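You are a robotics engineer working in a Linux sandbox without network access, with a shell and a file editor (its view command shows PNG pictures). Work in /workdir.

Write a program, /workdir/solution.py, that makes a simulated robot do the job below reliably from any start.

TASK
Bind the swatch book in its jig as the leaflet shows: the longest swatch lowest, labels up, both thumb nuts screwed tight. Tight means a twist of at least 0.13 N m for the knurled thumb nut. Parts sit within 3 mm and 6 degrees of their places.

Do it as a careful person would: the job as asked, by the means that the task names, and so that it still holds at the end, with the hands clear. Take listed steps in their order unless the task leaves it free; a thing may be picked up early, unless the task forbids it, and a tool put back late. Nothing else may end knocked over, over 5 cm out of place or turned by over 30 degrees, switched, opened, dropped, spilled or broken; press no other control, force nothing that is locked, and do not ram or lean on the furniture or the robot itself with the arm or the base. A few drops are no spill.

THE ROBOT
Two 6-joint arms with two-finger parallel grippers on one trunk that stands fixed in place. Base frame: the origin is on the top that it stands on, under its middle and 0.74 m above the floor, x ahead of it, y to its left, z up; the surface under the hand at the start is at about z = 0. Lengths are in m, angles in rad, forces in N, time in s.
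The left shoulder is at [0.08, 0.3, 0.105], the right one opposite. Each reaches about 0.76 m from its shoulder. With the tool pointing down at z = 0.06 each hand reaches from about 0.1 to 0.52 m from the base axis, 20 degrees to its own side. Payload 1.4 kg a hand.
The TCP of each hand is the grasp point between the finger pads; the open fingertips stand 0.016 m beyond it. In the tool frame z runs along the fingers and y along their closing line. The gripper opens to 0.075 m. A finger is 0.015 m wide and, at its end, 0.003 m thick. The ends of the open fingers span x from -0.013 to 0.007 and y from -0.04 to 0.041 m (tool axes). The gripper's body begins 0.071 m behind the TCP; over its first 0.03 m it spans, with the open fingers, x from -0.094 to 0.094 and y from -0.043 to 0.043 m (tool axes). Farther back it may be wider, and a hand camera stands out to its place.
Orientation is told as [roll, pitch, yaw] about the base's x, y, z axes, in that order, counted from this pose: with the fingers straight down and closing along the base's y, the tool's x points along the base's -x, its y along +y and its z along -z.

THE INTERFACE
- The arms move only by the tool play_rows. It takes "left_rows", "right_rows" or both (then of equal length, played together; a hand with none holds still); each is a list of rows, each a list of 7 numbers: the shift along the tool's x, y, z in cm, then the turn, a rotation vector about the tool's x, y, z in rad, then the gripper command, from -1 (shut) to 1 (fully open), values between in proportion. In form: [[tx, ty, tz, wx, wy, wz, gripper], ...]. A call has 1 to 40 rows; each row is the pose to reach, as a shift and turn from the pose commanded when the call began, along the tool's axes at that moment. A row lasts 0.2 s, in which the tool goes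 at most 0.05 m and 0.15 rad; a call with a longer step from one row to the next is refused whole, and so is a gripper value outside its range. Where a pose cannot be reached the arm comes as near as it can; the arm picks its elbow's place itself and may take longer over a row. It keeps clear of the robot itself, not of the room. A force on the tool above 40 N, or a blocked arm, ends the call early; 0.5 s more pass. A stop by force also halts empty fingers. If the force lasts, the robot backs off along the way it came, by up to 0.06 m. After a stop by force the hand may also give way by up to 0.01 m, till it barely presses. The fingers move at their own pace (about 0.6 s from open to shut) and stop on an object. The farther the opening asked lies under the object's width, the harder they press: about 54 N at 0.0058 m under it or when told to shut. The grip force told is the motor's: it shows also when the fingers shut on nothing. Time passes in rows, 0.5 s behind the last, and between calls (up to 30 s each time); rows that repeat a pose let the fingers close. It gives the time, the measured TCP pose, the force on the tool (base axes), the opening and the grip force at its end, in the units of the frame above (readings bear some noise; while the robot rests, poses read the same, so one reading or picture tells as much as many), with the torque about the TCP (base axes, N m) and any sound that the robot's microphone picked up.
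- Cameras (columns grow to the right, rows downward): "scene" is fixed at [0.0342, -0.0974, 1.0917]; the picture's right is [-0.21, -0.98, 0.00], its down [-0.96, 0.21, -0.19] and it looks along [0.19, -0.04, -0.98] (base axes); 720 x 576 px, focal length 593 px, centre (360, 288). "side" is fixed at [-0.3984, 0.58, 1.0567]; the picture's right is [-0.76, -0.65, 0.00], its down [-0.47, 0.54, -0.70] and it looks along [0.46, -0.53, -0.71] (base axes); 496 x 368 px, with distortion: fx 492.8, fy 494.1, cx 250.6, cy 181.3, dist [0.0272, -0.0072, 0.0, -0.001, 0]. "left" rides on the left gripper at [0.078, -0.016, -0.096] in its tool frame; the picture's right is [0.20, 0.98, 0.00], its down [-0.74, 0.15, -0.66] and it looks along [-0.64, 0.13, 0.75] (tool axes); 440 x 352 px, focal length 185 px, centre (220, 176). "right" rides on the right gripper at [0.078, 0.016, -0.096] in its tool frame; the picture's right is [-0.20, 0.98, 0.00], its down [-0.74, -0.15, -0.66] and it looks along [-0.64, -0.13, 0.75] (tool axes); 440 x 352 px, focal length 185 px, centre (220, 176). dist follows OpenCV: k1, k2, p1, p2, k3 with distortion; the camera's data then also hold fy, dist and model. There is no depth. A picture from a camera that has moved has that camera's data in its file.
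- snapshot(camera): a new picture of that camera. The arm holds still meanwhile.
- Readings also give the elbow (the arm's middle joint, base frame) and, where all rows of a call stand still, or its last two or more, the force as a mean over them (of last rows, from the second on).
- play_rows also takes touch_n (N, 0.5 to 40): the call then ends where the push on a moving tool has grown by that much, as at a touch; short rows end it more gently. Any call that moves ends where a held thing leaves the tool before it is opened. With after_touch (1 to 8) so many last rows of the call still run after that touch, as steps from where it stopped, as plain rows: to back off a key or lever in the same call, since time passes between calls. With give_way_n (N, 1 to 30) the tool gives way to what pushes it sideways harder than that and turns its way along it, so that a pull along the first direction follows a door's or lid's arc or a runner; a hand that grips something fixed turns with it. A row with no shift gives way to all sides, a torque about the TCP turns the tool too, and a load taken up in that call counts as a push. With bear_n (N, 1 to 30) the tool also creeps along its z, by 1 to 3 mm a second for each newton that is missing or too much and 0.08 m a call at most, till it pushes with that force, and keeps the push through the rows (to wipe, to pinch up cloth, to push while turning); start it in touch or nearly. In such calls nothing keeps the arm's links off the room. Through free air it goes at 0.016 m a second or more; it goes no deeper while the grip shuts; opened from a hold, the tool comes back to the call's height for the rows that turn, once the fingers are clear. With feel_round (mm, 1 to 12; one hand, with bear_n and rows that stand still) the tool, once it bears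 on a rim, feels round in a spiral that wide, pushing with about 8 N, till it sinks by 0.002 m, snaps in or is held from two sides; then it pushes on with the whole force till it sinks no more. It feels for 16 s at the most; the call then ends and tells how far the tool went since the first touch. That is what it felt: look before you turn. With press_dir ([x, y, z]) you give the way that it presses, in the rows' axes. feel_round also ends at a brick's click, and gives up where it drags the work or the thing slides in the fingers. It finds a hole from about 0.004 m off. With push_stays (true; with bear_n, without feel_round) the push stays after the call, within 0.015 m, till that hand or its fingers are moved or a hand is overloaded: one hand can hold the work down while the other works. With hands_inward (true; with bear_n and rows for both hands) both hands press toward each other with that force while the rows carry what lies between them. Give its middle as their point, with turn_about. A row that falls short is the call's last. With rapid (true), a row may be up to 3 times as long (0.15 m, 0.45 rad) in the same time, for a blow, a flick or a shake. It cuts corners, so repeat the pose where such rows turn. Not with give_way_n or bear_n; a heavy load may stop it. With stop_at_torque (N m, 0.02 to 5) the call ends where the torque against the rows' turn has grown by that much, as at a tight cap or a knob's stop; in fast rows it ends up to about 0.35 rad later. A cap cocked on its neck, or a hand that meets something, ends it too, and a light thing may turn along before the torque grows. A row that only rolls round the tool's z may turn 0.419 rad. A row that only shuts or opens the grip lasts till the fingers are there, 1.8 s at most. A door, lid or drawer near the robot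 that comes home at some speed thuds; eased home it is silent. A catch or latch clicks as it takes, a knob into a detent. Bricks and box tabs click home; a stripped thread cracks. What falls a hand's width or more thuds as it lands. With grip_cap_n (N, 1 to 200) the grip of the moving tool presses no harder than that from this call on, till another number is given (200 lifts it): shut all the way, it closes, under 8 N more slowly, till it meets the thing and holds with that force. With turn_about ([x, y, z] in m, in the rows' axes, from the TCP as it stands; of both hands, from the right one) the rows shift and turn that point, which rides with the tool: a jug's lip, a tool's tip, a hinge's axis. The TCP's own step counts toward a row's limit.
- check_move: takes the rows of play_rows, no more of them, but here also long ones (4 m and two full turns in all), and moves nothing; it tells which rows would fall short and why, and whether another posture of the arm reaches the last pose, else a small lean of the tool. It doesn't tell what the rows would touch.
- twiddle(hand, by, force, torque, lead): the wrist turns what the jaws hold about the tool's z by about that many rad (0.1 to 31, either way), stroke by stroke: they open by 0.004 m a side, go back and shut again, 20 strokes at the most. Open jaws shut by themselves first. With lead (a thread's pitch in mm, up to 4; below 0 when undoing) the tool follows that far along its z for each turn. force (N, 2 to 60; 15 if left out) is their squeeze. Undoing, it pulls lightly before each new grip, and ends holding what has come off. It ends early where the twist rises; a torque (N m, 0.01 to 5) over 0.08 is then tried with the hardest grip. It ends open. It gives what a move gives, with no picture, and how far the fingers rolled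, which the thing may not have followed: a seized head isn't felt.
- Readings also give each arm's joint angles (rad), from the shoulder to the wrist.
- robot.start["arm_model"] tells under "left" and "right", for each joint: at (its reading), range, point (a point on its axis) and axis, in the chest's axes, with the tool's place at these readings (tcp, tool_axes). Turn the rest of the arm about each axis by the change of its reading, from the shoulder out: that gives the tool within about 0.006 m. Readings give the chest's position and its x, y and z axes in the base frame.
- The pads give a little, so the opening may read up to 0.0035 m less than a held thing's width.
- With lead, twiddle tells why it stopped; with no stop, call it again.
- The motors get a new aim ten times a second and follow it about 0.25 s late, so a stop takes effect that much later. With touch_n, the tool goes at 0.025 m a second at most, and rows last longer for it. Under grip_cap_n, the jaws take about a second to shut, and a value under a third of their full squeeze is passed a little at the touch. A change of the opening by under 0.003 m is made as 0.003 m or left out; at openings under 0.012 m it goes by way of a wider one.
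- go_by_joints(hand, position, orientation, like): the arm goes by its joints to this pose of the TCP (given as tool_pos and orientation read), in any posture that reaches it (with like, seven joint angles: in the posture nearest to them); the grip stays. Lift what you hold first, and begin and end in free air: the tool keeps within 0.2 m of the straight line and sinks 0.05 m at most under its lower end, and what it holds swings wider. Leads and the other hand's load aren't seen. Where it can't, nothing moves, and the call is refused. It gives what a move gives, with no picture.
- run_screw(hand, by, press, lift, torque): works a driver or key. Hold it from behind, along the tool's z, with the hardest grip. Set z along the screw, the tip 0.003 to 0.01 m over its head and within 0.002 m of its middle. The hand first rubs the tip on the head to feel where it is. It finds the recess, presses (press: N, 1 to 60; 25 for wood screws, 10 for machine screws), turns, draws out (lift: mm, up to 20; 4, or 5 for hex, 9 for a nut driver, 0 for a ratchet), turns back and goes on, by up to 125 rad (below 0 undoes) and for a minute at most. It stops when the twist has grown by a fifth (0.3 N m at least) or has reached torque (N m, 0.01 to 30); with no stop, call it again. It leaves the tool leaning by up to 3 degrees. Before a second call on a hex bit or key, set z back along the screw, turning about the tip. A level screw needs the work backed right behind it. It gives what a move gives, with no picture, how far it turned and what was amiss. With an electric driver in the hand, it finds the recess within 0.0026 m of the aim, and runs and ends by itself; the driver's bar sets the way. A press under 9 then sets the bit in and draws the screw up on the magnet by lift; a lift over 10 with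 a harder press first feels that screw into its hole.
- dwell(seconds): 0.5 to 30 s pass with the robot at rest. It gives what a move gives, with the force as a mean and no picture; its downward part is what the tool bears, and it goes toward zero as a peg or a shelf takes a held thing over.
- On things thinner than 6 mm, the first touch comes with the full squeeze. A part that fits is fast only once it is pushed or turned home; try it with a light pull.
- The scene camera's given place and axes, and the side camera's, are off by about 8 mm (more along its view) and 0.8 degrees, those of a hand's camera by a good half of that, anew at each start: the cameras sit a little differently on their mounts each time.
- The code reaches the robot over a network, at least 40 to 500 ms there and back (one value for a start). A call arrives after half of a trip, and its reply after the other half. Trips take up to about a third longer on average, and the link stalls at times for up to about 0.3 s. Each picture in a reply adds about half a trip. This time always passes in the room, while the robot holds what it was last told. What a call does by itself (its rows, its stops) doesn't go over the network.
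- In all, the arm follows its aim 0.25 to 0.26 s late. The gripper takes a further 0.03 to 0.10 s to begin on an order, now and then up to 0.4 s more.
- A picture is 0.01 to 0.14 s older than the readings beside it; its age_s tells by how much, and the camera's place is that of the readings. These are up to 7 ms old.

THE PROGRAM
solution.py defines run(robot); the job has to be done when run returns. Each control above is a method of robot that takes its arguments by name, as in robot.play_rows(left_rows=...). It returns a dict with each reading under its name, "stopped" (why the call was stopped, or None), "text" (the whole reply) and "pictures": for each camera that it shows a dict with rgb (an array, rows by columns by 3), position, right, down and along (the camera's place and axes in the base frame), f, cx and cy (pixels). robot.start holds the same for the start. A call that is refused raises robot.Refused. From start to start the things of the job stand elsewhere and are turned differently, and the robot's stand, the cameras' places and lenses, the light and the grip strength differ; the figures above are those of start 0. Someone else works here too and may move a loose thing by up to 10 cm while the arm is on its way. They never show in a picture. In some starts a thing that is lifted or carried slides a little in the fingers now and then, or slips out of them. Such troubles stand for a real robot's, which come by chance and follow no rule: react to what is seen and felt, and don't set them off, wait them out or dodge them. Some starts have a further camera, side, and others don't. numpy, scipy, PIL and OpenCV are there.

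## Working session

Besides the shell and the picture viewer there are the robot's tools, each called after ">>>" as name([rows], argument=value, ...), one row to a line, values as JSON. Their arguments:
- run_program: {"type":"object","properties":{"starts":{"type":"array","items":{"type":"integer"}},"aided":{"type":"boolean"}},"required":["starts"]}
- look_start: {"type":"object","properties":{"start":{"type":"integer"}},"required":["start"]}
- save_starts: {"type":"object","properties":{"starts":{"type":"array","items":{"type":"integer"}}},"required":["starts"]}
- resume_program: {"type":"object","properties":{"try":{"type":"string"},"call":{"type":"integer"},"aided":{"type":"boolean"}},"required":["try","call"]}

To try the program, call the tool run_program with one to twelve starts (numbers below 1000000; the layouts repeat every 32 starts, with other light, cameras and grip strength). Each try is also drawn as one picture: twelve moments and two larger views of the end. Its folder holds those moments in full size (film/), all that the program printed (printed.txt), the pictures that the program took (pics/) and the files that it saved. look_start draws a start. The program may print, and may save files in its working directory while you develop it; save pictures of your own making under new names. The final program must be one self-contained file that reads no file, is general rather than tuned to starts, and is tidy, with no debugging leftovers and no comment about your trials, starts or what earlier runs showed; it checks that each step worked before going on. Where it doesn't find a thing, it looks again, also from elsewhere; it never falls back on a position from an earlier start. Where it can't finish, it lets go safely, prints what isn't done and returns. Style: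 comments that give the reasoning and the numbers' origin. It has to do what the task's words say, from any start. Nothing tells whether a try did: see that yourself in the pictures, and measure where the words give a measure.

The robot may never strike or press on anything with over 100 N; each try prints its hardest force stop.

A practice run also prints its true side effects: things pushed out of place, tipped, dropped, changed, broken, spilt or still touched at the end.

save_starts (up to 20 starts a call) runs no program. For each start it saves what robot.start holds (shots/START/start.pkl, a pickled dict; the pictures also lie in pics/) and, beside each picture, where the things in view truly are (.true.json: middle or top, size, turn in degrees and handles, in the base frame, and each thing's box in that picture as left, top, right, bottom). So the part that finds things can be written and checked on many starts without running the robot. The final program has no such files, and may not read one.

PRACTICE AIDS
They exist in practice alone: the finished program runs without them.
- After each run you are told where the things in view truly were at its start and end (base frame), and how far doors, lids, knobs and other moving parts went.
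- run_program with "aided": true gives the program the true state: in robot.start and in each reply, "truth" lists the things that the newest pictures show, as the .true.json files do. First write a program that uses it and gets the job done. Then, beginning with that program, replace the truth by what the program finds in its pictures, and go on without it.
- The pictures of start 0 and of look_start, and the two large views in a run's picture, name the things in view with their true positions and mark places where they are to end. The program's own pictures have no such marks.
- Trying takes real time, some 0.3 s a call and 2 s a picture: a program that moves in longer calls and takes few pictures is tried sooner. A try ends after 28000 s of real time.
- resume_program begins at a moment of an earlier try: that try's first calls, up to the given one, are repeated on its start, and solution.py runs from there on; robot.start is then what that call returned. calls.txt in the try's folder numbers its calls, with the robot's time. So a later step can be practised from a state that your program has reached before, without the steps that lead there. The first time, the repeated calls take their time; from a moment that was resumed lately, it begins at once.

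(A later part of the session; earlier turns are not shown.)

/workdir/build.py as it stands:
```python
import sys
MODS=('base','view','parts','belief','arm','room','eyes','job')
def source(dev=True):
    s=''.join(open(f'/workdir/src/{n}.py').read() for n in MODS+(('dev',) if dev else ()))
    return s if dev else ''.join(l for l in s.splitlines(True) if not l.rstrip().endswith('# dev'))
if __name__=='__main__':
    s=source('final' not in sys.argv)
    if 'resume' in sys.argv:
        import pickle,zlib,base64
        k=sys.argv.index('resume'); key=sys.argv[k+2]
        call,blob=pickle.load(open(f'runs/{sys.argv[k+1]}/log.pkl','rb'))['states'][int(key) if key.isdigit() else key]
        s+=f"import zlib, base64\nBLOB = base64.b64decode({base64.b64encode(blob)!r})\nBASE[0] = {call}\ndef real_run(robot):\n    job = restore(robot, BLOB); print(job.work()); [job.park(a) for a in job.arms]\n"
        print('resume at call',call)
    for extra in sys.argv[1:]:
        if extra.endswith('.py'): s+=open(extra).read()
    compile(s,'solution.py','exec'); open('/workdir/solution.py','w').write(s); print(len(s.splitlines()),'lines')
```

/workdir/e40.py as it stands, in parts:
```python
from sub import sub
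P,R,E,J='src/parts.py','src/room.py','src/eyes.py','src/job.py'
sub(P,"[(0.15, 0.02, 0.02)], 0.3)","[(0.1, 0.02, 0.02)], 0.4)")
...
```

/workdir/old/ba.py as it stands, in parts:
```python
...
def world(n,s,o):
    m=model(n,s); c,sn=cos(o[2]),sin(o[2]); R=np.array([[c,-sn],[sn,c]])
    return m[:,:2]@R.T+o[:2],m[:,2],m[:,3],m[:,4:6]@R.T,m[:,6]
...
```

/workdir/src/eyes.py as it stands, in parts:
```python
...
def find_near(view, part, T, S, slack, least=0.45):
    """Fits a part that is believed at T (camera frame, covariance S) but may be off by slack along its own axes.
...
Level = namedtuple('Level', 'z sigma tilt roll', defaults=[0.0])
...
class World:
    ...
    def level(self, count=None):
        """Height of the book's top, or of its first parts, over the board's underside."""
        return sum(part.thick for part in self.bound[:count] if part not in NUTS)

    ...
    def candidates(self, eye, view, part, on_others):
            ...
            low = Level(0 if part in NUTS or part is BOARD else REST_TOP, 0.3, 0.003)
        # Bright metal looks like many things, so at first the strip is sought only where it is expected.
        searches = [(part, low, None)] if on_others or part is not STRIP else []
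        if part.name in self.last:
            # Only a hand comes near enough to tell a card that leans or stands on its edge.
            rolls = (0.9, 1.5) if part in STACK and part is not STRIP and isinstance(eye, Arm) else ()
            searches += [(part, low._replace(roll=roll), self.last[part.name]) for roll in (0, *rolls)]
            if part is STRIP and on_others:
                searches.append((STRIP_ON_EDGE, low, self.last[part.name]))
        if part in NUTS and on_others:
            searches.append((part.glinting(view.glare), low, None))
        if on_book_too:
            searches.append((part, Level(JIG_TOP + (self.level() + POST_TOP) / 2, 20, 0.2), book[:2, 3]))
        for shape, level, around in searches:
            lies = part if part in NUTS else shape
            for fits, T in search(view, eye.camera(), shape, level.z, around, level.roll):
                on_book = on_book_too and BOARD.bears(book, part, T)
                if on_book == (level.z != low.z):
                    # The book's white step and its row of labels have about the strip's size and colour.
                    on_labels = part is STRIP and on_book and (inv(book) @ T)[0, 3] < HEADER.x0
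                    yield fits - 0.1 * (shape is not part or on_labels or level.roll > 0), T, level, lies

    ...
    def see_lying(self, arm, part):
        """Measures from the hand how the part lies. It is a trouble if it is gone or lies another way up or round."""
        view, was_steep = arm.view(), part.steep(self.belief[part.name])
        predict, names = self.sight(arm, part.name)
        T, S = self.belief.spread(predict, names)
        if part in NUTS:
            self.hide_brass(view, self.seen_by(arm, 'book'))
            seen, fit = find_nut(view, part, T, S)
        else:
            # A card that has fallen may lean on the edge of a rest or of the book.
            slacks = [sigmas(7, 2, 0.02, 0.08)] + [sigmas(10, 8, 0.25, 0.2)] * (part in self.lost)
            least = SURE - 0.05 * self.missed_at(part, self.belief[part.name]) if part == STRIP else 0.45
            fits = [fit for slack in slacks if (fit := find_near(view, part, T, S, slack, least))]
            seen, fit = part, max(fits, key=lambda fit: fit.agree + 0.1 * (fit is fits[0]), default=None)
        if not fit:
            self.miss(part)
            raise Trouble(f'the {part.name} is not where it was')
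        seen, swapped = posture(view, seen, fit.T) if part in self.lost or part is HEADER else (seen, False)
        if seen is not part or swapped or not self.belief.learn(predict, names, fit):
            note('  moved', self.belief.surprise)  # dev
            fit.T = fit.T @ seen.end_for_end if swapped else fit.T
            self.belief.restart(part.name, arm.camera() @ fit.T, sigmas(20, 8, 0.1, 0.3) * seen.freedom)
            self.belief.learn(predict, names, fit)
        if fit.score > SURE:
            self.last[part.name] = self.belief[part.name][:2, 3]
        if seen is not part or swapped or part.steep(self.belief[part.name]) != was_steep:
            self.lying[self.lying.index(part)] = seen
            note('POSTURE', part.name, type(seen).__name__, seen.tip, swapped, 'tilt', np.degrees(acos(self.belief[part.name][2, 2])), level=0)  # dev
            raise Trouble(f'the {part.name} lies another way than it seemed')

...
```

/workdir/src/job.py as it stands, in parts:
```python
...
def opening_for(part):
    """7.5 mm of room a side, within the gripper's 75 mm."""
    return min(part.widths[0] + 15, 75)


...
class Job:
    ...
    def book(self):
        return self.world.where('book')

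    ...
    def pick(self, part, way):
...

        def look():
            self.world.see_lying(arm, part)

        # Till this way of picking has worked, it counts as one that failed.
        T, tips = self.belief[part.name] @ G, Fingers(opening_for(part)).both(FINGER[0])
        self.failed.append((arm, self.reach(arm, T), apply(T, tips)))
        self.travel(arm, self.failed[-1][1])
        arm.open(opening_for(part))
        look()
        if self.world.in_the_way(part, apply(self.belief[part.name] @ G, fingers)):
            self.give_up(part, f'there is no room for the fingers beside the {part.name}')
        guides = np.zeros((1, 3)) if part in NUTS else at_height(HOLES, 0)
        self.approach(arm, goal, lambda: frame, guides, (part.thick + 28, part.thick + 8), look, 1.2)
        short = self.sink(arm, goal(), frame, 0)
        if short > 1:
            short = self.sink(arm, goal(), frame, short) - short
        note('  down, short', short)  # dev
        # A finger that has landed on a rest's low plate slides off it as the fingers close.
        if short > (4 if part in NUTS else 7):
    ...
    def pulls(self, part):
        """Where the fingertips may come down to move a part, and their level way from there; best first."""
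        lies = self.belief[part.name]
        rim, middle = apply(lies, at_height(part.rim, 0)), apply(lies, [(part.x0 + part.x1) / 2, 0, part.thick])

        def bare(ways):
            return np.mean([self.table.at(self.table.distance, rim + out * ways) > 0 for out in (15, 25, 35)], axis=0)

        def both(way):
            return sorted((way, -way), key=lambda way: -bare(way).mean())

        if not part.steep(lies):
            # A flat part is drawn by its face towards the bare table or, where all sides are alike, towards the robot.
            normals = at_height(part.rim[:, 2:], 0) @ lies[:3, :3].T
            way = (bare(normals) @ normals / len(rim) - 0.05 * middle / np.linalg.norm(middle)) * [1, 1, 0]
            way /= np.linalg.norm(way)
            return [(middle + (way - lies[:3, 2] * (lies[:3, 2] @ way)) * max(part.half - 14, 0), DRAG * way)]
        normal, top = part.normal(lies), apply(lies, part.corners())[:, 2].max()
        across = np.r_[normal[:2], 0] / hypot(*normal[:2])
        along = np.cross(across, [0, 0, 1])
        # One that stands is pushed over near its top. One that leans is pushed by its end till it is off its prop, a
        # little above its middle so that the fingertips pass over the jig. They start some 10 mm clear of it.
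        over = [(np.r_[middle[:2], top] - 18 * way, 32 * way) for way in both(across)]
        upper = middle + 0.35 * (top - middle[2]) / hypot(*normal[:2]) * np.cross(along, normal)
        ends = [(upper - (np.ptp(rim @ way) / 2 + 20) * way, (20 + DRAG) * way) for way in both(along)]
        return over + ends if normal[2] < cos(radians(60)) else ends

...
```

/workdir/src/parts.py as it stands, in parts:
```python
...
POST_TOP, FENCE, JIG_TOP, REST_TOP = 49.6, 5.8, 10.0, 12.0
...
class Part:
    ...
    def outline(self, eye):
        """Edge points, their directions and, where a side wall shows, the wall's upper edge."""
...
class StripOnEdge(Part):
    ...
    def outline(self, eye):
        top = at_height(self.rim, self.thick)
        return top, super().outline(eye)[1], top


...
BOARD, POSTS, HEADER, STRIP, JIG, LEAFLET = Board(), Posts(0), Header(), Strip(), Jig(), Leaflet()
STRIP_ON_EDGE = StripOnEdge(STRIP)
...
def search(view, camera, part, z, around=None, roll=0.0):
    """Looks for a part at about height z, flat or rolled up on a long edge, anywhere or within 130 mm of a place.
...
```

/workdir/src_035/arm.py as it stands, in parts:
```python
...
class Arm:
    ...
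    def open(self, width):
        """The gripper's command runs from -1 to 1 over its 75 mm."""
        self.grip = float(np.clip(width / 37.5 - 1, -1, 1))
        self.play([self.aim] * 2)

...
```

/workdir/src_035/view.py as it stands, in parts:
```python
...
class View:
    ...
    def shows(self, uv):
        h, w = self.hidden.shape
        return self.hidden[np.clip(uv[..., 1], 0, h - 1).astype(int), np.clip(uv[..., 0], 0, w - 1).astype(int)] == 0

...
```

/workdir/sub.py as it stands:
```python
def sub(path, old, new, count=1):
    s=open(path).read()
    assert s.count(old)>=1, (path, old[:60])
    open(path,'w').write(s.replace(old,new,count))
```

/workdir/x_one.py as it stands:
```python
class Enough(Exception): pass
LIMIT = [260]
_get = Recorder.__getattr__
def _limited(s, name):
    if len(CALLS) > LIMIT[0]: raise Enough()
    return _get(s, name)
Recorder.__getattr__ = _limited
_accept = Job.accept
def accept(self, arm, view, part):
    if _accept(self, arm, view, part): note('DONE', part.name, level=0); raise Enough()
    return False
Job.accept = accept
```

```bash
cd /workdir && python - <<'E'
from sub import sub
sub('src/job.py', """        arm.open(opening_for(part))
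        self.world.see_lying(arm, part)
        arm.open(4)
""", """        # Under the hand the top of a standing strip mirrors the black gripper and no longer shows.
        if part is not STRIP_ON_EDGE:
            arm.open(opening_for(part))
            self.world.see_lying(arm, part)
        arm.open(4)
""")
sub('src/job.py', "np.r_[middle[:2], top] - 18 * way", "np.r_[middle[:2], top + 2] - 18 * way")
sub('src/eyes.py', "searches.append((STRIP_ON_EDGE, low, self.last[part.name]))", "searches.append((STRIP_ON_EDGE, low._replace(z=2), self.last[part.name]))")
sub('src/eyes.py', """        if on_book_too:
            searches.append((part, Level(JIG_TOP + (self.level() + POST_TOP) / 2, 20, 0.2), book[:2, 3]))
""", """        high = Level(JIG_TOP + (self.level() + POST_TOP) / 2, 20, 0.2)
        if on_book_too:
            searches.append((part, high, book[:2, 3]))
""")
sub('src/eyes.py', "if on_book == (level.z != low.z):", "if on_book == (level is high):")
sub('src/eyes.py', """            fits = [fit for slack in slacks if (fit := find_near(view, part, T, S, slack, least))]
""", """            fits = [fit for slack in slacks if (fit := find_near(view, part, T, S, slack, least))]
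            # The strip's own edges agree by 0.65 or more, and those of what passes for it by less than half.
            fits = [fit for fit in fits if fit.agree > 0.5 or part != STRIP]
""")
E
grep -hE "find binding strip" runs/03[345]_*/notes.txt | awk '{print $7, $9, $10}' | awk '{m=($2>$3)?$2:$3; printf "%.2f %.2f\n",$1,m}' | sort -k2 -n | awk '$1>0.6' | head -40; python build.py && python t_lint.py
```

```text
0.62 0.00
0.63 0.00
0.64 0.00
0.64 0.00
0.65 0.00
0.65 0.00
0.66 0.00
0.66 0.00
0.66 0.00
0.66 0.00
0.68 0.00
0.68 0.00
0.69 0.00
0.69 0.00
0.69 0.00
0.69 0.00
0.69 0.00
0.70 0.00
0.70 0.00
0.70 0.00
0.71 0.00
0.72 0.00
0.72 0.00
0.72 0.00
0.73 0.00
0.73 0.00
0.73 0.00
0.73 0.00
0.73 0.00
0.74 0.00
0.74 0.00
0.74 0.00
0.75 0.00
0.75 0.00
0.75 0.00
0.75 0.00
0.75 0.00
0.75 0.00
0.75 0.00
0.76 0.00
2598 lines
unused [('run', 2487)]
local unused probes 382 {'poses'}
local unused steep 455 {'T'}
local unused probes 461 {'poses'}
local unused outline 615 {'eye'}
undefined {'refusal'}
2501 lines; over 120: 0 max 120
no docstring: []
```

```bash
cd /workdir && grep -hE "find binding strip" runs/035_*/notes.txt | head -3; python - <<'E'
import re,glob,numpy as np
rows=[]
for f in glob.glob('runs/03[345]_*/notes.txt'):
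    for l in open(f):
        m=re.search(r'find binding strip score ([\d.]+) agree ([\d.]+) ([\d.]+)',l)
        if m: rows.append((float(m[1]),max(float(m[2]),float(m[3])),f[5:18],l.split()[1]))
rows=[r for r in rows if r[0]>0.6]
print(len(rows)); 
for r in sorted(rows,key=lambda r:r[1])[:25]: print(r)
E
```

```text
1 493   find binding strip score 0.83 agree 0.71 0.75 off [2.3 -0.05 -1.97 -0.02 0.82 -0.11]
1 495   find binding strip score 0.81 agree 0.66 0.66 off [-0.14 -0.32 -0.66 -0.57 -1.04 0.70]
1 497   find binding strip score 0.75 agree 0.77 0.84 off [3.3 -0.23 -1.75 0.49 4.8 -0.48]
100
(0.65, 0.23, '035_start1036', '461')
(0.68, 0.5, '035_start1036', '471')
(0.75, 0.53, '035_start1049', '660')
(0.85, 0.56, '035_start1042', '394')
(0.84, 0.58, '035_start1043', '425')
(0.78, 0.59, '035_start1051', '424')
(0.74, 0.59, '035_start1051', '444')
(0.76, 0.61, '035_start1049', '652')
(0.84, 0.62, '035_start1043', '425')
(0.75, 0.63, '035_start1029', '541')
(0.76, 0.63, '035_start1051', '426')
(0.74, 0.64, '035_start1029', '577')
(0.84, 0.64, '035_start1029', '584')
(0.65, 0.64, '035_start1042', '378')
(0.81, 0.65, '035_start1049', '650')
(0.75, 0.65, '035_start1043', '406')
(0.86, 0.65, '035_start1043', '423')
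(0.83, 0.65, '035_start1040', '464')
(0.81, 0.66, '035_start1028', '495')
(0.74, 0.66, '035_start1043', '384')
(0.85, 0.66, '035_start1043', '423')
(0.73, 0.66, '035_start1046', '404')
(0.67, 0.67, '035_start1051', '434')
(0.79, 0.67, '035_start1046', '410')
(0.67, 0.67, '035_start1040', '493')
```

```bash
cd /workdir && python - <<'E'
from sub import sub
sub('src/eyes.py', "# The strip's own edges agree by 0.65 or more, and those of what passes for it by less than half.", "# Labels and shadows that have the strip's brightness match less than half of its outline.")
E
python build.py resume 033_start1029 t571 x_old.py x_one.py
```

```text
resume at call 571
2622 lines
```

>>> resume_program(try="033_start1029", call=571, aided=true)

```text
start 1029: the program ran to its end; ended at 1297 s after 121 calls; force stops 0; side effects: none; picture: runs/040_start1029/film.png
truly, at the start (base frame, m): back board middle [0.36, 0.163, 0.025], turned 12.0 degrees; black swatch card middle [0.286, -0.329, 0.014], turned -85.0 degrees; blue swatch card middle [0.187, 0.229, 0.014], turned -93.0 degrees; green swatch card middle [0.197, 0.398, 0.014], turned -93.0 degrees; red swatch card middle [0.272, -0.159, 0.014], turned -85.0 degrees; orange swatch card middle [0.192, 0.313, 0.014], turned -93.0 degrees; yellow swatch card middle [0.293, -0.413, 0.014], turned -85.0 degrees; pink swatch card middle [0.182, 0.144, 0.014], turned -93.0 degrees; white swatch card middle [0.541, -0.27, 0.002], turned 92.0 degrees; header card middle [0.4, -0.13, 0.014], turned -90.0 degrees; binding strip middle [0.4, -0.21, 0.014], turned -90.0 degrees; knurled thumb nut middle [0.469, -0.057, 0.007], turned -63.0 degrees; knurled thumb nut middle [0.084, -0.135, 0.007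], turned 99.0 degrees; ribbed rest middle [0.282, -0.284, 0.006], turned -85.0 degrees; ribbed rest middle [0.4, -0.165, 0.006], turned -90.0 degrees; ribbed rest middle [0.189, 0.268, 0.006], turned -93.0 degrees
truly, at the end (base frame, m): back board middle [0.3, -0.001, 0.035], turned -90.0 degrees; black swatch card middle [0.29, 0.0, 0.016], turned -90.0 degrees; blue swatch card middle [0.296, -0.002, 0.02], turned -90.0 degrees; green swatch card middle [0.303, -0.002, 0.024], turned -90.0 degrees; red swatch card middle [0.309, 0.0, 0.028], turned -90.0 degrees; orange swatch card middle [0.315, 0.0, 0.032], turned -90.0 degrees; yellow swatch card middle [0.321, 0.0, 0.035], turned -90.0 degrees; pink swatch card middle [0.327, -0.001, 0.039], turned -90.0 degrees; white swatch card middle [0.332, 0.0, 0.043], turned -90.0 degrees; header card middle [0.341, -0.001, 0.047], turned -90.0 degrees; binding strip middle [0.342, -0.001, 0.05], turned -90.0 degrees; knurled thumb nut middle [0.084, -0.135, 0.007], turned 99.0 degrees; ribbed rest middle [0.404, -0.169, 0.006], turned -91.0 degrees; binding leaflet middle [0.604, 0.028, 0.133], turned -90.0 degrees; ribbed rest middle [0.282, -0.282, 0.006], turned -85.0 degrees; ribbed rest middle [0.189, 0.272, 0.006], turned -93.0 degrees
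calls 121 troubles 1 ["'DONE', part.name, level=0); raise Enough()\n                                                                         ^^^^^^^^^^^^^^\n<run_path>.Enough\n"]
```

```bash
cd /workdir && grep -E "^0 " runs/040_start1029/notes.txt | cut -c1-200 | head -20; cp -r src src_036; python build.py && python t_lint.py
```

```text
0 8 DRAG binding strip right [29.6 -12.3 -0.00] tilt 0.00 at [390.2 -80.6 22.0] tool x [-0.49 0.85 0.17] of 4
0 24 PICK binding strip right cost 2.1 G 0.00 -0.00 flip False
0 43 TROUBLE the fingers meet something beside the binding strip
0 49 PICK binding strip left cost 2.6 G -0.00 20.0 slant False tip False spot [340.0 140.0 0.00]
0 76 PICK binding strip left cost 0.06 G 0.00 -0.00 flip False
0 116 PUT binding strip [0.08 -0.57 -0.07 -0.14 -0.21 -0.67]
0 121 DONE binding strip
0 121 CRASH tion.py", line 2515, in work
2598 lines
unused [('run', 2487)]
local unused probes 382 {'poses'}
local unused steep 455 {'T'}
local unused probes 461 {'poses'}
local unused outline 615 {'eye'}
undefined {'refusal'}
2501 lines; over 120: 0 max 120
no docstring: []
```

>>> run_program(starts=[1036,1028,1049,1069,1070,1061,1071,1086], aided=true)

```text
start 1036: the program ran to its end; ended at 1943 s after 1007 calls; force stops 0; side effects: none; picture: runs/041_start1036/film.png
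truly, at the start (base frame, m): back board middle [0.372, 0.198, 0.025], turned -154.0 degrees; black swatch card middle [0.255, -0.273, 0.014], turned -85.0 degrees; blue swatch card middle [0.198, 0.212, 0.014], turned -86.0 degrees; green swatch card middle [0.186, 0.382, 0.014], turned -86.0 degrees; red swatch card middle [0.24, -0.103, 0.014], turned -85.0 degrees; orange swatch card middle [0.192, 0.297, 0.014], turned -86.0 degrees; yellow swatch card middle [0.262, -0.358, 0.014], turned -85.0 degrees; pink swatch card middle [0.204, 0.127, 0.014], turned -86.0 degrees; white swatch card middle [0.435, -0.344, 0.002], turned 2.0 degrees; header card middle [0.404, -0.14, 0.014], turned -84.0 degrees; binding strip middle [0.413, -0.22, 0.014], turned -84.0 degrees; knurled thumb nut middle [0.128, -0.255, 0.007], turned 152.0 degrees; knurled thumb nut middle [0.402, -0.419, 0.007], turned 72.0 degrees; ribbed rest middle [0.408, -0.175, 0.006], turned -84.0 degrees; ribbed rest middle [0.251, -0.228, 0.006], turned -85.0 degrees; ribbed rest middle [0.195, 0.252, 0.006], turned -86.0 degrees
truly, at the end (base frame, m): back board middle [0.301, 0.0, 0.035], turned -90.0 degrees; black swatch card middle [0.291, 0.001, 0.016], turned -90.0 degrees; blue swatch card middle [0.297, 0.001, 0.02], turned -90.0 degrees; green swatch card middle [0.303, 0.0, 0.024], turned -90.0 degrees; red swatch card middle [0.31, -0.001, 0.028], turned -90.0 degrees; orange swatch card middle [0.316, 0.0, 0.032], turned -91.0 degrees; yellow swatch card middle [0.321, -0.001, 0.036], turned -90.0 degrees; pink swatch card middle [0.329, 0.0, 0.04], turned -91.0 degrees; white swatch card middle [0.333, 0.0, 0.044], turned -91.0 degrees; header card middle [0.342, 0.0,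 0.047], turned -91.0 degrees; binding strip middle [0.342, -0.001, 0.051], turned -91.0 degrees; knurled thumb nut middle [0.32, 0.0, 0.059], turned 109.0 degrees; knurled thumb nut middle [0.365, -0.001, 0.059], turned 128.0 degrees
The book is bound, and the thumb nuts are tight with 0.35 and 0.28 N m.
calls 1007 troubles 2 []

start 1028: the program ran to its end; ended at 2019 s after 1012 calls; force stops 0; side effects: none; picture: runs/041_start1028/film.png
truly, at the start (base frame, m): back board middle [0.378, 0.235, 0.025], turned -5.0 degrees; black swatch card middle [0.234, -0.305, 0.014], turned -81.0 degrees; blue swatch card middle [0.24, 0.189, 0.014], turned -80.0 degrees; green swatch card middle [0.21, 0.356, 0.014], turned -80.0 degrees; red swatch card middle [0.208, -0.137, 0.014], turned -81.0 degrees; orange swatch card middle [0.225, 0.272, 0.014], turned -80.0 degrees; yellow swatch card middle [0.248, -0.389, 0.014], turned -81.0 degrees; pink swatch card middle [0.256, 0.105, 0.014], turned -80.0 degrees; white swatch card middle [0.421, -0.102, 0.017], turned 63.0 degrees; header card middle [0.393, -0.121, 0.014], turned -92.0 degrees; binding strip middle [0.391, -0.201, 0.014], turned -92.0 degrees; knurled thumb nut middle [0.366, -0.396, 0.007], turned 13.0 degrees; knurled thumb nut middle [0.371, -0.262, 0.007], turned 93.0 degrees; ribbed rest middle [0.392, -0.156, 0.006], turned -92.0 degrees; ribbed rest middle [0.233, 0.228, 0.006], turned -80.0 degrees; ribbed rest middle [0.227, -0.26, 0.006], turned -81.0 degrees
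truly, at the end (base frame, m): back board middle [0.301, 0.0, 0.035], turned -90.0 degrees; black swatch card middle [0.291, 0.001, 0.016], turned -90.0 degrees; blue swatch card middle [0.297, 0.0, 0.02], turned -91.0 degrees; green swatch card middle [0.303, 0.001, 0.024], turned -91.0 degrees; red swatch card middle [0.31, 0.0, 0.028], turned -90.0 degrees; orange swatch card middle [0.316, 0.0, 0.032], turned -91.0 degrees; yellow swatch card middle [0.323, 0.0, 0.036], turned -91.0 degrees; pink swatch card middle [0.328, 0.0, 0.04], turned -91.0 degrees; white swatch card middle [0.334, 0.0, 0.044], turned -91.0 degrees; header card middle [0.342, -0.001, 0.047], turned -91.0 degrees; binding strip middle [0.342, 0.0, 0.051], turned -91.0 degrees; knurled thumb nut middle [0.365, -0.001, 0.059], turned 154.0 degrees; knurled thumb nut middle [0.32, 0.0, 0.059], turned 93.0 degrees
The book is bound, and the thumb nuts are tight with 0.38 and 0.22 N m.
calls 1012 troubles 3 []

start 1049: the program ran to its end; ended at 1645 s after 804 calls; force stops 0; side effects: none; picture: runs/041_start1049/film.png
truly, at the start (base frame, m): back board middle [0.364, 0.114, 0.025], turned 0.0 degrees; black swatch card middle [0.193, -0.383, 0.014], turned -91.0 degrees; blue swatch card middle [0.236, 0.115, 0.014], turned -97.0 degrees; green swatch card middle [0.257, 0.284, 0.014], turned -97.0 degrees; red swatch card middle [0.196, -0.213, 0.014], turned -91.0 degrees; orange swatch card middle [0.247, 0.2, 0.014], turned -97.0 degrees; yellow swatch card middle [0.192, -0.468, 0.014], turned -91.0 degrees; pink swatch card middle [0.225, 0.031, 0.014], turned -97.0 degrees; white swatch card middle [0.337, -0.298, 0.017], turned 157.0 degrees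; header card middle [0.373, -0.294, 0.014], turned -112.0 degrees; binding strip middle [0.344, -0.369, 0.014], turned -110.0 degrees; knurled thumb nut middle [0.398, -0.45, 0.007], turned -151.0 degrees; knurled thumb nut middle [0.417, -0.507, 0.007], turned -82.0 degrees; ribbed rest middle [0.36, -0.326, 0.006], turned -111.0 degrees; binding leaflet middle [0.564, -0.134, 0.133], turned -87.0 degrees; ribbed rest middle [0.241, 0.155, 0.006], turned -97.0 degrees
truly, at the end (base frame, m): back board middle [0.302, -0.1, 0.035], turned -90.0 degrees; black swatch card middle [0.293, -0.099, 0.016], turned -91.0 degrees; blue swatch card middle [0.298, -0.1, 0.02], turned -90.0 degrees; green swatch card middle [0.304, -0.1, 0.024], turned -90.0 degrees; red swatch card middle [0.31, -0.1, 0.028], turned -90.0 degrees; orange swatch card middle [0.317, -0.1, 0.032], turned -90.0 degrees; yellow swatch card middle [0.322, -0.1, 0.036], turned -90.0 degrees; pink swatch card middle [0.328, -0.101, 0.04], turned -91.0 degrees; white swatch card middle [0.334, -0.101, 0.044], turned -90.0 degrees; header card middle [0.343, -0.101, 0.047], turned -91.0 degrees; binding strip middle [0.343, -0.101, 0.051], turned -91.0 degrees; knurled thumb nut middle [0.366, -0.101, 0.059], turned -44.0 degrees; knurled thumb nut middle [0.321, -0.1, 0.059], turned 17.0 degrees
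The book is bound, and the thumb nuts are tight with 0.41 and 0.26 N m.
calls 804 troubles 1 []

start 1069: the program ran to its end; ended at 1954 s after 848 calls; force stops 0; side effects: none; picture: runs/041_start1069/film.png
truly, at the start (base frame, m): back board middle [0.372, 0.098, 0.025], turned -7.0 degrees; black swatch card middle [0.211, -0.376, 0.014], turned -88.0 degrees; blue swatch card middle [0.217, 0.125, 0.014], turned -89.0 degrees; green swatch card middle [0.213, 0.295, 0.014], turned -89.0 degrees; red swatch card middle [0.205, -0.206, 0.014], turned -88.0 degrees; orange swatch card middle [0.215, 0.21, 0.014], turned -89.0 degrees; yellow swatch card middle [0.214, -0.461, 0.014], turned -88.0 degrees; pink swatch card middle [0.219, 0.04, 0.014], turned -89.0 degrees; white swatch card middle [0.377, -0.418, 0.002], turned 36.0 degrees; header card middle [0.362, -0.215, 0.014], turned -90.0 degrees; binding strip middle [0.362, -0.295, 0.014], turned -90.0 degrees; knurled thumb nut middle [0.099, -0.524, 0.007], turned 99.0 degrees; knurled thumb nut middle [0.293, -0.283, 0.007], turned 166.0 degrees; ribbed rest middle [0.362, -0.25, 0.006], turned -90.0 degrees; folded grey t-shirt middle [0.563, 0.36, 0.031], turned -3.0 degrees; folded grey t-shirt middle [0.553, 0.362, 0.01], turned -2.0 degrees
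truly, at the end (base frame, m): back board middle [0.25, -0.1, 0.035], turned -90.0 degrees; black swatch card middle [0.241, -0.1, 0.016], turned -91.0 degrees; blue swatch card middle [0.247, -0.101, 0.02], turned -90.0 degrees; green swatch card middle [0.254, -0.101, 0.024], turned -90.0 degrees; red swatch card middle [0.259, -0.101, 0.028], turned -90.0 degrees; orange swatch card middle [0.265, -0.101, 0.032], turned -90.0 degrees; yellow swatch card middle [0.271, -0.101, 0.036], turned -90.0 degrees; pink swatch card middle [0.277, -0.1, 0.04], turned -90.0 degrees; white swatch card middle [0.283, -0.1, 0.044], turned -90.0 degrees; header card middle [0.291, -0.1, 0.047], turned -91.0 degrees; binding strip middle [0.291, -0.1, 0.051], turned -91.0 degrees; knurled thumb nut middle [0.314, -0.101, 0.059], turned 155.0 degrees; knurled thumb nut middle [0.269, -0.1, 0.059], turned -117.0 degrees
The book is bound, and the thumb nuts are tight with 0.32 and 0.39 N m.
calls 848 troubles 1 []

start 1070: the program ran to its end; ended at 1688 s after 815 calls; force stops 0; side effects: none; picture: runs/041_start1070/film.png
truly, at the start (base frame, m): back board middle [0.322, 0.075, 0.025], turned -138.0 degrees; black swatch card middle [0.433, -0.468, 0.014], turned -67.0 degrees; blue swatch card middle [0.213, -0.004, 0.014], turned -54.0 degrees; green swatch card middle [0.113, 0.133, 0.014], turned -54.0 degrees; red swatch card middle [0.366, -0.311, 0.014], turned -67.0 degrees; orange swatch card middle [0.163, 0.064, 0.014], turned -54.0 degrees; yellow swatch card middle [0.466, -0.546, 0.014], turned -67.0 degrees; pink swatch card middle [0.264, -0.073, 0.014], turned -54.0 degrees; white swatch card middle [0.532, -0.296, 0.002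], turned 40.0 degrees; header card middle [0.523, -0.201, 0.014], turned -43.0 degrees; binding strip middle [0.581, -0.255, 0.014], turned -43.0 degrees; knurled thumb nut middle [0.456, -0.134, 0.007], turned -81.0 degrees; knurled thumb nut middle [0.679, -0.321, 0.007], turned -137.0 degrees; folded grey t-shirt middle [0.249, 0.405, 0.031], turned 42.0 degrees; folded grey t-shirt middle [0.241, 0.4, 0.01], turned 43.0 degrees; ribbed rest middle [0.415, -0.426, 0.006], turned -67.0 degrees
truly, at the end (base frame, m): back board middle [0.354, -0.141, 0.035], turned -45.0 degrees; black swatch card middle [0.348, -0.148, 0.016], turned -45.0 degrees; blue swatch card middle [0.352, -0.143, 0.02], turned -45.0 degrees; green swatch card middle [0.356, -0.139, 0.024], turned -45.0 degrees; red swatch card middle [0.36, -0.135, 0.028], turned -45.0 degrees; orange swatch card middle [0.364, -0.13, 0.032], turned -45.0 degrees; yellow swatch card middle [0.369, -0.125, 0.036], turned -46.0 degrees; pink swatch card middle [0.373, -0.121, 0.04], turned -46.0 degrees; white swatch card middle [0.377, -0.118, 0.044], turned -46.0 degrees; header card middle [0.384, -0.112, 0.047], turned -46.0 degrees; binding strip middle [0.384, -0.113, 0.051], turned -46.0 degrees; knurled thumb nut middle [0.368, -0.128, 0.059], turned -12.0 degrees; knurled thumb nut middle [0.4, -0.096, 0.059], turned 72.0 degrees; low button pot middle [-0.389, 0.552, 0.025], turned -45.0 degrees; brown-lidded stock tub middle [-0.081, 0.696, 0.048], turned -75.0 degrees; tall button pot middle [-0.453, 0.615, 0.037], turned -45.0 degrees
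The book is bound, and the thumb nuts are tight with 0.24 and 0.38 N m.
calls 815 troubles 1 []

start 1061: the program ran to its end; ended at 1973 s after 973 calls; force stops 0; side effects: none; picture: runs/041_start1061/film.png
truly, at the start (base frame, m): back board middle [0.36, 0.163, 0.025], turned 12.0 degrees; black swatch card middle [0.286, -0.329, 0.014], turned -85.0 degrees; blue swatch card middle [0.187, 0.229, 0.014], turned -93.0 degrees; green swatch card middle [0.197, 0.398, 0.014], turned -93.0 degrees; red swatch card middle [0.272, -0.159, 0.014], turned -85.0 degrees; orange swatch card middle [0.192, 0.313, 0.014], turned -93.0 degrees; yellow swatch card middle [0.293, -0.413, 0.014], turned -85.0 degrees; pink swatch card middle [0.182, 0.144, 0.014], turned -93.0 degrees; white swatch card middle [0.541, -0.27, 0.002], turned 92.0 degrees; header card middle [0.4, -0.13, 0.014], turned -90.0 degrees; binding strip middle [0.4, -0.21, 0.014], turned -90.0 degrees; knurled thumb nut middle [0.469, -0.057, 0.007], turned -63.0 degrees; knurled thumb nut middle [0.084, -0.135, 0.007], turned 99.0 degrees; ribbed rest middle [0.282, -0.284, 0.006], turned -85.0 degrees; ribbed rest middle [0.4, -0.165, 0.006], turned -90.0 degrees; ribbed rest middle [0.189, 0.268, 0.006], turned -93.0 degrees
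truly, at the end (base frame, m): back board middle [0.301, 0.0, 0.035], turned -90.0 degrees; black swatch card middle [0.291, -0.001, 0.016], turned -90.0 degrees; blue swatch card middle [0.297, -0.001, 0.02], turned -90.0 degrees; green swatch card middle [0.303, -0.001, 0.024], turned -90.0 degrees; red swatch card middle [0.309, -0.001, 0.028], turned -90.0 degrees; orange swatch card middle [0.315, 0.0, 0.032], turned -90.0 degrees; yellow swatch card middle [0.321, 0.0, 0.036], turned -90.0 degrees; pink swatch card middle [0.327, -0.001, 0.04], turned -90.0 degrees; white swatch card middle [0.333, 0.0, 0.044], turned -91.0 degrees; header card middle [0.341, 0.0, 0.047], turned -91.0 degrees; binding strip middle [0.341, -0.001, 0.051], turned -91.0 degrees; knurled thumb nut middle [0.365, -0.001, 0.059], turned -70.0 degrees; knurled thumb nut middle [0.32, 0.0, 0.059], turned 125.0 degrees
The book is bound, and the thumb nuts are tight with 0.41 and 0.31 N m.
calls 973 troubles 3 []

start 1071: the program ran to its end; ended at 1363 s after 573 calls; force stops 0; side effects: none; picture: runs/041_start1071/film.png
truly, at the start (base frame, m): back board middle [0.404, 0.42, 0.025], turned 171.0 degrees; black swatch card middle [0.263, -0.098, 0.014], turned -84.0 degrees; blue swatch card middle [0.263, 0.405, 0.014], turned -90.0 degrees; green swatch card middle [0.263, 0.575, 0.014], turned -90.0 degrees; red swatch card middle [0.246, 0.071, 0.014], turned -84.0 degrees; orange swatch card middle [0.263, 0.49, 0.014], turned -90.0 degrees; yellow swatch card middle [0.272, -0.183, 0.014], turned -84.0 degrees; pink swatch card middle [0.263, 0.32, 0.014], turned -90.0 degrees; white swatch card middle [0.127, 0.143, 0.002], turned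 -177.0 degrees; header card middle [0.403, 0.068, 0.014], turned -94.0 degrees; binding strip middle [0.396, -0.012, 0.014], turned -94.0 degrees; knurled thumb nut middle [0.038, -0.108, 0.007], turned -130.0 degrees; knurled thumb nut middle [0.439, -0.276, 0.007], turned 119.0 degrees; binding leaflet middle [0.588, 0.274, 0.133], turned -85.0 degrees; folded blue t-shirt middle [0.605, -0.26, 0.031], turned 3.0 degrees; ribbed rest middle [0.263, 0.445, 0.006], turned -90.0 degrees
truly, at the end (base frame, m): back board middle [0.3, 0.199, 0.035], turned -90.0 degrees; black swatch card middle [0.291, 0.199, 0.016], turned -90.0 degrees; blue swatch card middle [0.296, 0.199, 0.02], turned -90.0 degrees; green swatch card middle [0.302, 0.2, 0.024], turned -90.0 degrees; red swatch card middle [0.309, 0.199, 0.028], turned -90.0 degrees; orange swatch card middle [0.314, 0.2, 0.032], turned -90.0 degrees; yellow swatch card middle [0.321, 0.199, 0.036], turned -90.0 degrees; pink swatch card middle [0.328, 0.2, 0.04], turned -90.0 degrees; white swatch card middle [0.084, 0.101, 0.002], turned -172.0 degrees; header card middle [0.403, 0.068, 0.014], turned -94.0 degrees; binding strip middle [0.396, -0.012, 0.014], turned -94.0 degrees; knurled thumb nut middle [0.038, -0.108, 0.007], turned -130.0 degrees; knurled thumb nut middle [0.439, -0.276, 0.007], turned 119.0 degrees
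Not finished, because the white swatch is out of reach. Still to be bound or tightened: white swatch, header card, binding strip, first thumb nut, second thumb nut.
calls 573 troubles 31 []

start 1086: the program ran to its end; ended at 2185 s after 941 calls; force stops 0; side effects: none; picture: runs/041_start1086/film.png
truly, at the start (base frame, m): back board middle [0.377, 0.263, 0.025], turned -1.0 degrees; black swatch card middle [0.249, -0.288, 0.014], turned -86.0 degrees; blue swatch card middle [0.233, 0.244, 0.014], turned -86.0 degrees; green swatch card middle [0.222, 0.413, 0.014], turned -86.0 degrees; red swatch card middle [0.238, -0.118, 0.014], turned -86.0 degrees; orange swatch card middle [0.228, 0.328, 0.014], turned -86.0 degrees; yellow swatch card middle [0.255, -0.373, 0.014], turned -86.0 degrees; pink swatch card middle [0.239, 0.159, 0.014], turned -86.0 degrees; white swatch card middle [0.327, 0.009, 0.012], turned 21.0 degrees; header card middle [0.393, -0.136, 0.014], turned -81.0 degrees; binding strip middle [0.406, -0.215, 0.014], turned -81.0 degrees; knurled thumb nut middle [0.41, -0.313, 0.007], turned -132.0 degrees; knurled thumb nut middle [0.328, -0.443, 0.007], turned -20.0 degrees; ribbed rest middle [0.399, -0.17, 0.006], turned -81.0 degrees; ribbed rest middle [0.246, -0.243, 0.006], turned -86.0 degrees; ribbed rest middle [0.231, 0.284, 0.006], turned -86.0 degrees
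truly, at the end (base frame, m): back board middle [0.301, 0.0, 0.035], turned -90.0 degrees; black swatch card middle [0.291, 0.001, 0.016], turned -91.0 degrees; blue swatch card middle [0.298, 0.001, 0.02], turned -91.0 degrees; green swatch card middle [0.303, 0.0, 0.024], turned -91.0 degrees; red swatch card middle [0.31, 0.0, 0.028], turned -91.0 degrees; orange swatch card middle [0.316, 0.0, 0.032], turned -90.0 degrees; yellow swatch card middle [0.321, 0.0, 0.036], turned -91.0 degrees; pink swatch card middle [0.327, 0.0, 0.04], turned -91.0 degrees; white swatch card middle [0.333, 0.0, 0.044], turned -91.0 degrees; header card middle [0.342, 0.0, 0.047], turned -91.0 degrees; binding strip middle [0.342, 0.0, 0.051], turned -91.0 degrees; knurled thumb nut middle [0.365, -0.001, 0.059], turned -66.0 degrees; knurled thumb nut middle [0.32, 0.0, 0.059], turned 100.0 degrees
The book is bound, and the thumb nuts are tight with 0.39 and 0.38 N m.
calls 941 troubles 0 []
```

```bash
cd /workdir; grep -E "^0 [0-9]+ (TROUBLE|CRASH|SHORT|DRAG|POSTURE)" runs/041_*/notes.txt | cut -c10-170 | head -70; grep -h "firm True" runs/041_*/notes.txt | cut -c1-150
```

```text
start1028/notes.txt:0 498 TROUBLE the binding strip is not where it was
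start1028/notes.txt:0 941 SHORT left [-15.2 4.3 4.4 0.03 0.02 -0.21] False
start1028/notes.txt:0 942 TROUBLE the left arm was stopped: stopped in row 7 (left hand): the held thing left the tool; the commanded pose is now the measured on
start1028/notes.txt:0 962 SHORT left [4.2 12.2 9.0 0.04 -0.05 -0.26] False
start1028/notes.txt:0 963 TROUBLE the left arm was stopped: stopped in row 6 (left hand): the held thing left the tool; the commanded pose is now the measured on
start1036/notes.txt:0 54 TROUBLE the back board is not to be seen in its place
start1036/notes.txt:0 107 TROUBLE the back board is not to be seen in its place
start1049/notes.txt:0 54 TROUBLE the back board is not to be seen in the fingers
start1061/notes.txt:0 141 SHORT left [0.67 1.03 7.8 -0.00 -0.01 0.01] False
start1061/notes.txt:0 142 TROUBLE the left arm was stopped: stopped in row 5 (left hand): the held thing left the tool; the commanded pose is now the measured on
start1061/notes.txt:0 202 SHORT left [-0.29 1.03 8.1 0.01 -0.01 0.01] False
start1061/notes.txt:0 203 TROUBLE the left arm was stopped: stopped in row 5 (left hand): the held thing left the tool; the commanded pose is now the measured on
start1061/notes.txt:0 781 TROUBLE the second thumb nut is not where it was
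start1069/notes.txt:0 192 SHORT right [2.8 -0.12 21.1 0.02 -0.03 -0.00] False
start1069/notes.txt:0 193 TROUBLE the right arm was stopped: stopped in row 5 (right hand): the held thing left the tool; the commanded pose is now the measured 
start1070/notes.txt:0 460 TROUBLE the fingers meet something beside the first thumb nut
start1071/notes.txt:0 37 SHORT left [-25.2 -53.9 28.3 -0.10 -0.08 0.39] False
start1071/notes.txt:0 38 TROUBLE the left arm was stopped: stopped in row 10 (left hand): the held thing left the tool; the commanded pose is now the measured on
start1071/notes.txt:0 331 TROUBLE the white swatch is not where it was
start1071/notes.txt:0 338 DRAG white swatch right [35.9 34.8 -0.00] tilt 3.0 at [72.0 106.2 3.5] tool x [-0.98 0.00 0.17] of 1
start1071/notes.txt:0 359 DRAG white swatch left [-14.0 -48.0 -0.00] tilt 3.3 at [84.7 110.6 1.91] tool x [0.64 0.37 -0.67] of 1
start1071/notes.txt:0 378 DRAG white swatch right [21.5 45.2 -0.00] tilt 2.9 at [75.6 103.7 4.2] tool x [-0.94 0.00 0.34] of 1
start1071/notes.txt:0 399 DRAG white swatch left [-9.2 -49.2 -0.00] tilt 4.2 at [84.9 113.3 1.76] tool x [0.64 0.37 -0.67] of 1
start1071/notes.txt:0 418 DRAG white swatch right [25.8 42.8 -0.00] tilt 3.3 at [78.3 105.4 4.0] tool x [-0.98 0.00 0.17] of 1
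start1071/notes.txt:0 439 DRAG white swatch left [-5.0 -49.8 -0.00] tilt 2.8 at [84.2 110.9 3.0] tool x [0.64 0.37 -0.67] of 1
start1071/notes.txt:0 458 DRAG white swatch left [4.8 49.8 -0.00] tilt 3.6 at [74.7 111.5 4.7] tool x [-0.75 0.43 0.50] of 1
start1071/notes.txt:0 477 DRAG white swatch left [1.00 -50.0 -0.00] tilt 2.7 at [70.2 123.1 2.6] tool x [0.64 0.37 -0.67] of 1
start1071/notes.txt:0 496 DRAG white swatch right [36.6 -34.1 -0.00] tilt 2.7 at [70.6 108.6 2.9] tool x [-0.94 0.00 0.34] of 1
start1071/notes.txt:0 517 TROUBLE the white swatch is out of reach
start1071/notes.txt:0 519 TROUBLE the white swatch is out of reach
start1071/notes.txt:0 521 TROUBLE the white swatch is out of reach
start1071/notes.txt:0 523 TROUBLE the white swatch is out of reach
start1071/notes.txt:0 525 TROUBLE the white swatch is out of reach
start1071/notes.txt:0 527 TROUBLE the white swatch is out of reach
start1071/notes.txt:0 529 TROUBLE the white swatch is out of reach
start1071/notes.txt:0 531 TROUBLE the white swatch is out of reach
start1071/notes.txt:0 533 TROUBLE the white swatch is out of reach
start1071/notes.txt:0 535 TROUBLE the white swatch is out of reach
start1071/notes.txt:0 537 TROUBLE the white swatch is out of reach
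start1071/notes.txt:0 539 TROUBLE the white swatch is out of reach
start1071/notes.txt:0 541 TROUBLE the white swatch is out of reach
start1071/notes.txt:0 543 TROUBLE the white swatch is out of reach
start1071/notes.txt:0 545 TROUBLE the white swatch is out of reach
start1071/notes.txt:0 547 TROUBLE the white swatch is out of reach
start1071/notes.txt:0 549 TROUBLE the white swatch is out of reach
start1071/notes.txt:0 551 TROUBLE the white swatch is out of reach
start1071/notes.txt:0 553 TROUBLE the white swatch is out of reach
start1071/notes.txt:0 555 TROUBLE the white swatch is out of reach
start1071/notes.txt:0 557 TROUBLE the white swatch is out of reach
start1071/notes.txt:0 559 TROUBLE the white swatch is out of reach
start1071/notes.txt:0 561 TROUBLE the white swatch is out of reach
start1071/notes.txt:0 563 TROUBLE the white swatch is out of reach
start1071/notes.txt:0 565 TROUBLE the white swatch is out of reach
start1071/notes.txt:0 567 TROUBLE the white swatch is out of reach
start1071/notes.txt:0 569 TROUBLE the white swatch is out of reach
start1071/notes.txt:0 571 TROUBLE the white swatch is out of reach
start1071/notes.txt:0 573 TROUBLE the white swatch is out of reach
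0 666 TURN first thumb nut turned 32.2 firm True twist [0.03 0.00 0.01 -0.03 0.01 -0.05]
0 676 TURN first thumb nut turned 34.9 firm True twist [0.01 0.02 0.18 0.38]
0 690 TURN first thumb nut turned 35.6 firm True twist [0.47]
0 861 TURN second thumb nut turned 33.3 firm True twist [0.00 -0.02 0.00 0.00 -0.03 -0.01]
0 868 TURN second thumb nut turned 34.0 firm True twist [0.31]
0 890 TURN second thumb nut turned 38.0 firm True twist [0.11 -0.01 -0.01 0.09 0.11 0.19]
0 902 TURN second thumb nut turned 42.0 firm True twist [0.06 0.07 0.02 0.00 0.09 0.10]
0 916 TURN second thumb nut turned 46.0 firm True twist [0.14 0.09 0.04 0.04 0.03 0.03]
0 929 TURN second thumb nut turned 50.1 firm True twist [0.15 0.15 0.07 0.06 0.05 0.00]
0 983 TURN second thumb nut turned 59.4 firm True twist [0.19 0.12 0.10 0.10 0.03 0.06]
0 990 TURN second thumb nut turned 60.1 firm True twist [0.22]
0 1005 TURN second thumb nut turned 60.8 firm True twist [0.23]
0 801 TURN first thumb nut turned 33.0 firm True twist [0.01 -0.01 0.02 0.00 0.02 0.15]
0 809 TURN first thumb nut turned 33.7 firm True twist [0.35]
0 826 TURN first thumb nut turned 34.4 firm True twist [0.38]
0 972 TURN second thumb nut turned 32.2 firm True twist [-0.01 -0.03 0.00 0.01 0.00 -0.01]
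0 985 TURN second thumb nut turned 34.9 firm True twist [0.02 0.02 0.09 0.28]
0 1000 TURN second thumb nut turned 35.6 firm True twist [0.46]
0 616 TURN first thumb nut turned 33.0 firm True twist [0.02 0.04 0.03 0.04 -0.01 0.10]
0 624 TURN first thumb nut turned 34.4 firm True twist [0.20 0.41]
0 639 TURN first thumb nut turned 35.0 firm True twist [0.57]
0 772 TURN second thumb nut turned 33.0 firm True twist [0.02 0.01 0.00 0.00 0.03 0.09]
0 779 TURN second thumb nut turned 33.7 firm True twist [0.44]
0 797 TURN second thumb nut turned 36.4 firm True twist [0.16 0.18 0.20 0.26]
0 734 TURN first thumb nut turned 33.0 firm True twist [-0.02 -0.03 0.02 0.03 -0.02 0.11]
0 741 TURN first thumb nut turned 33.7 firm True twist [0.51]
0 757 TURN first thumb nut turned 35.0 firm True twist [0.18 0.41]
0 941 TURN second thumb nut turned 33.0 firm True twist [-0.01 -0.02 -0.04 0.01 0.02 0.00]
0 950 TURN second thumb nut turned 33.7 firm True twist [0.31]
0 966 TURN second thumb nut turned 34.4 firm True twist [0.55]
0 670 TURN first thumb nut turned 33.8 firm True twist [0.00 -0.01 0.01 -0.01 0.01 0.32]
0 677 TURN first thumb nut turned 34.5 firm True twist [0.47]
0 816 TURN second thumb nut turned 33.0 firm True twist [-0.02 0.02 0.00 0.00 0.00 0.10]
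0 824 TURN second thumb nut turned 33.7 firm True twist [0.39]
0 841 TURN second thumb nut turned 35.0 firm True twist [0.06 0.41]
0 596 TURN first thumb nut turned 32.2 firm True twist [0.01 0.03 0.03 -0.02 -0.01 -0.02]
0 605 TURN first thumb nut turned 34.2 firm True twist [0.04 0.03 0.39]
0 622 TURN first thumb nut turned 36.2 firm True twist [0.09 0.11 0.24]
0 786 TURN second thumb nut turned 33.0 firm True twist [-0.04 0.00 -0.01 0.00 -0.05 0.09]
0 793 TURN second thumb nut turned 33.7 firm True twist [0.44]
0 808 TURN second thumb nut turned 34.4 firm True twist [0.38]
0 617 TURN first thumb nut turned 33.0 firm True twist [-0.03 0.01 -0.03 0.00 0.00 0.14]
0 625 TURN first thumb nut turned 33.7 firm True twist [0.39]
0 640 TURN first thumb nut turned 34.4 firm True twist [0.43]
0 885 TURN second thumb nut turned 28.3 firm True twist [-0.02 -0.01 0.01]
0 893 TURN second thumb nut turned 29.5 firm True twist [0.01 -0.03 0.02]
0 901 TURN second thumb nut turned 30.6 firm True twist [-0.05 0.03 0.01]
0 909 TURN second thumb nut turned 31.8 firm True twist [-0.05 0.02 0.02]
0 920 TURN second thumb nut turned 33.0 firm True twist [0.01 -0.01 -0.02]
0 928 TURN second thumb nut turned 33.8 firm True twist [0.13 0.38]
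0 934 TURN second thumb nut turned 34.2 firm True twist [0.44]
```

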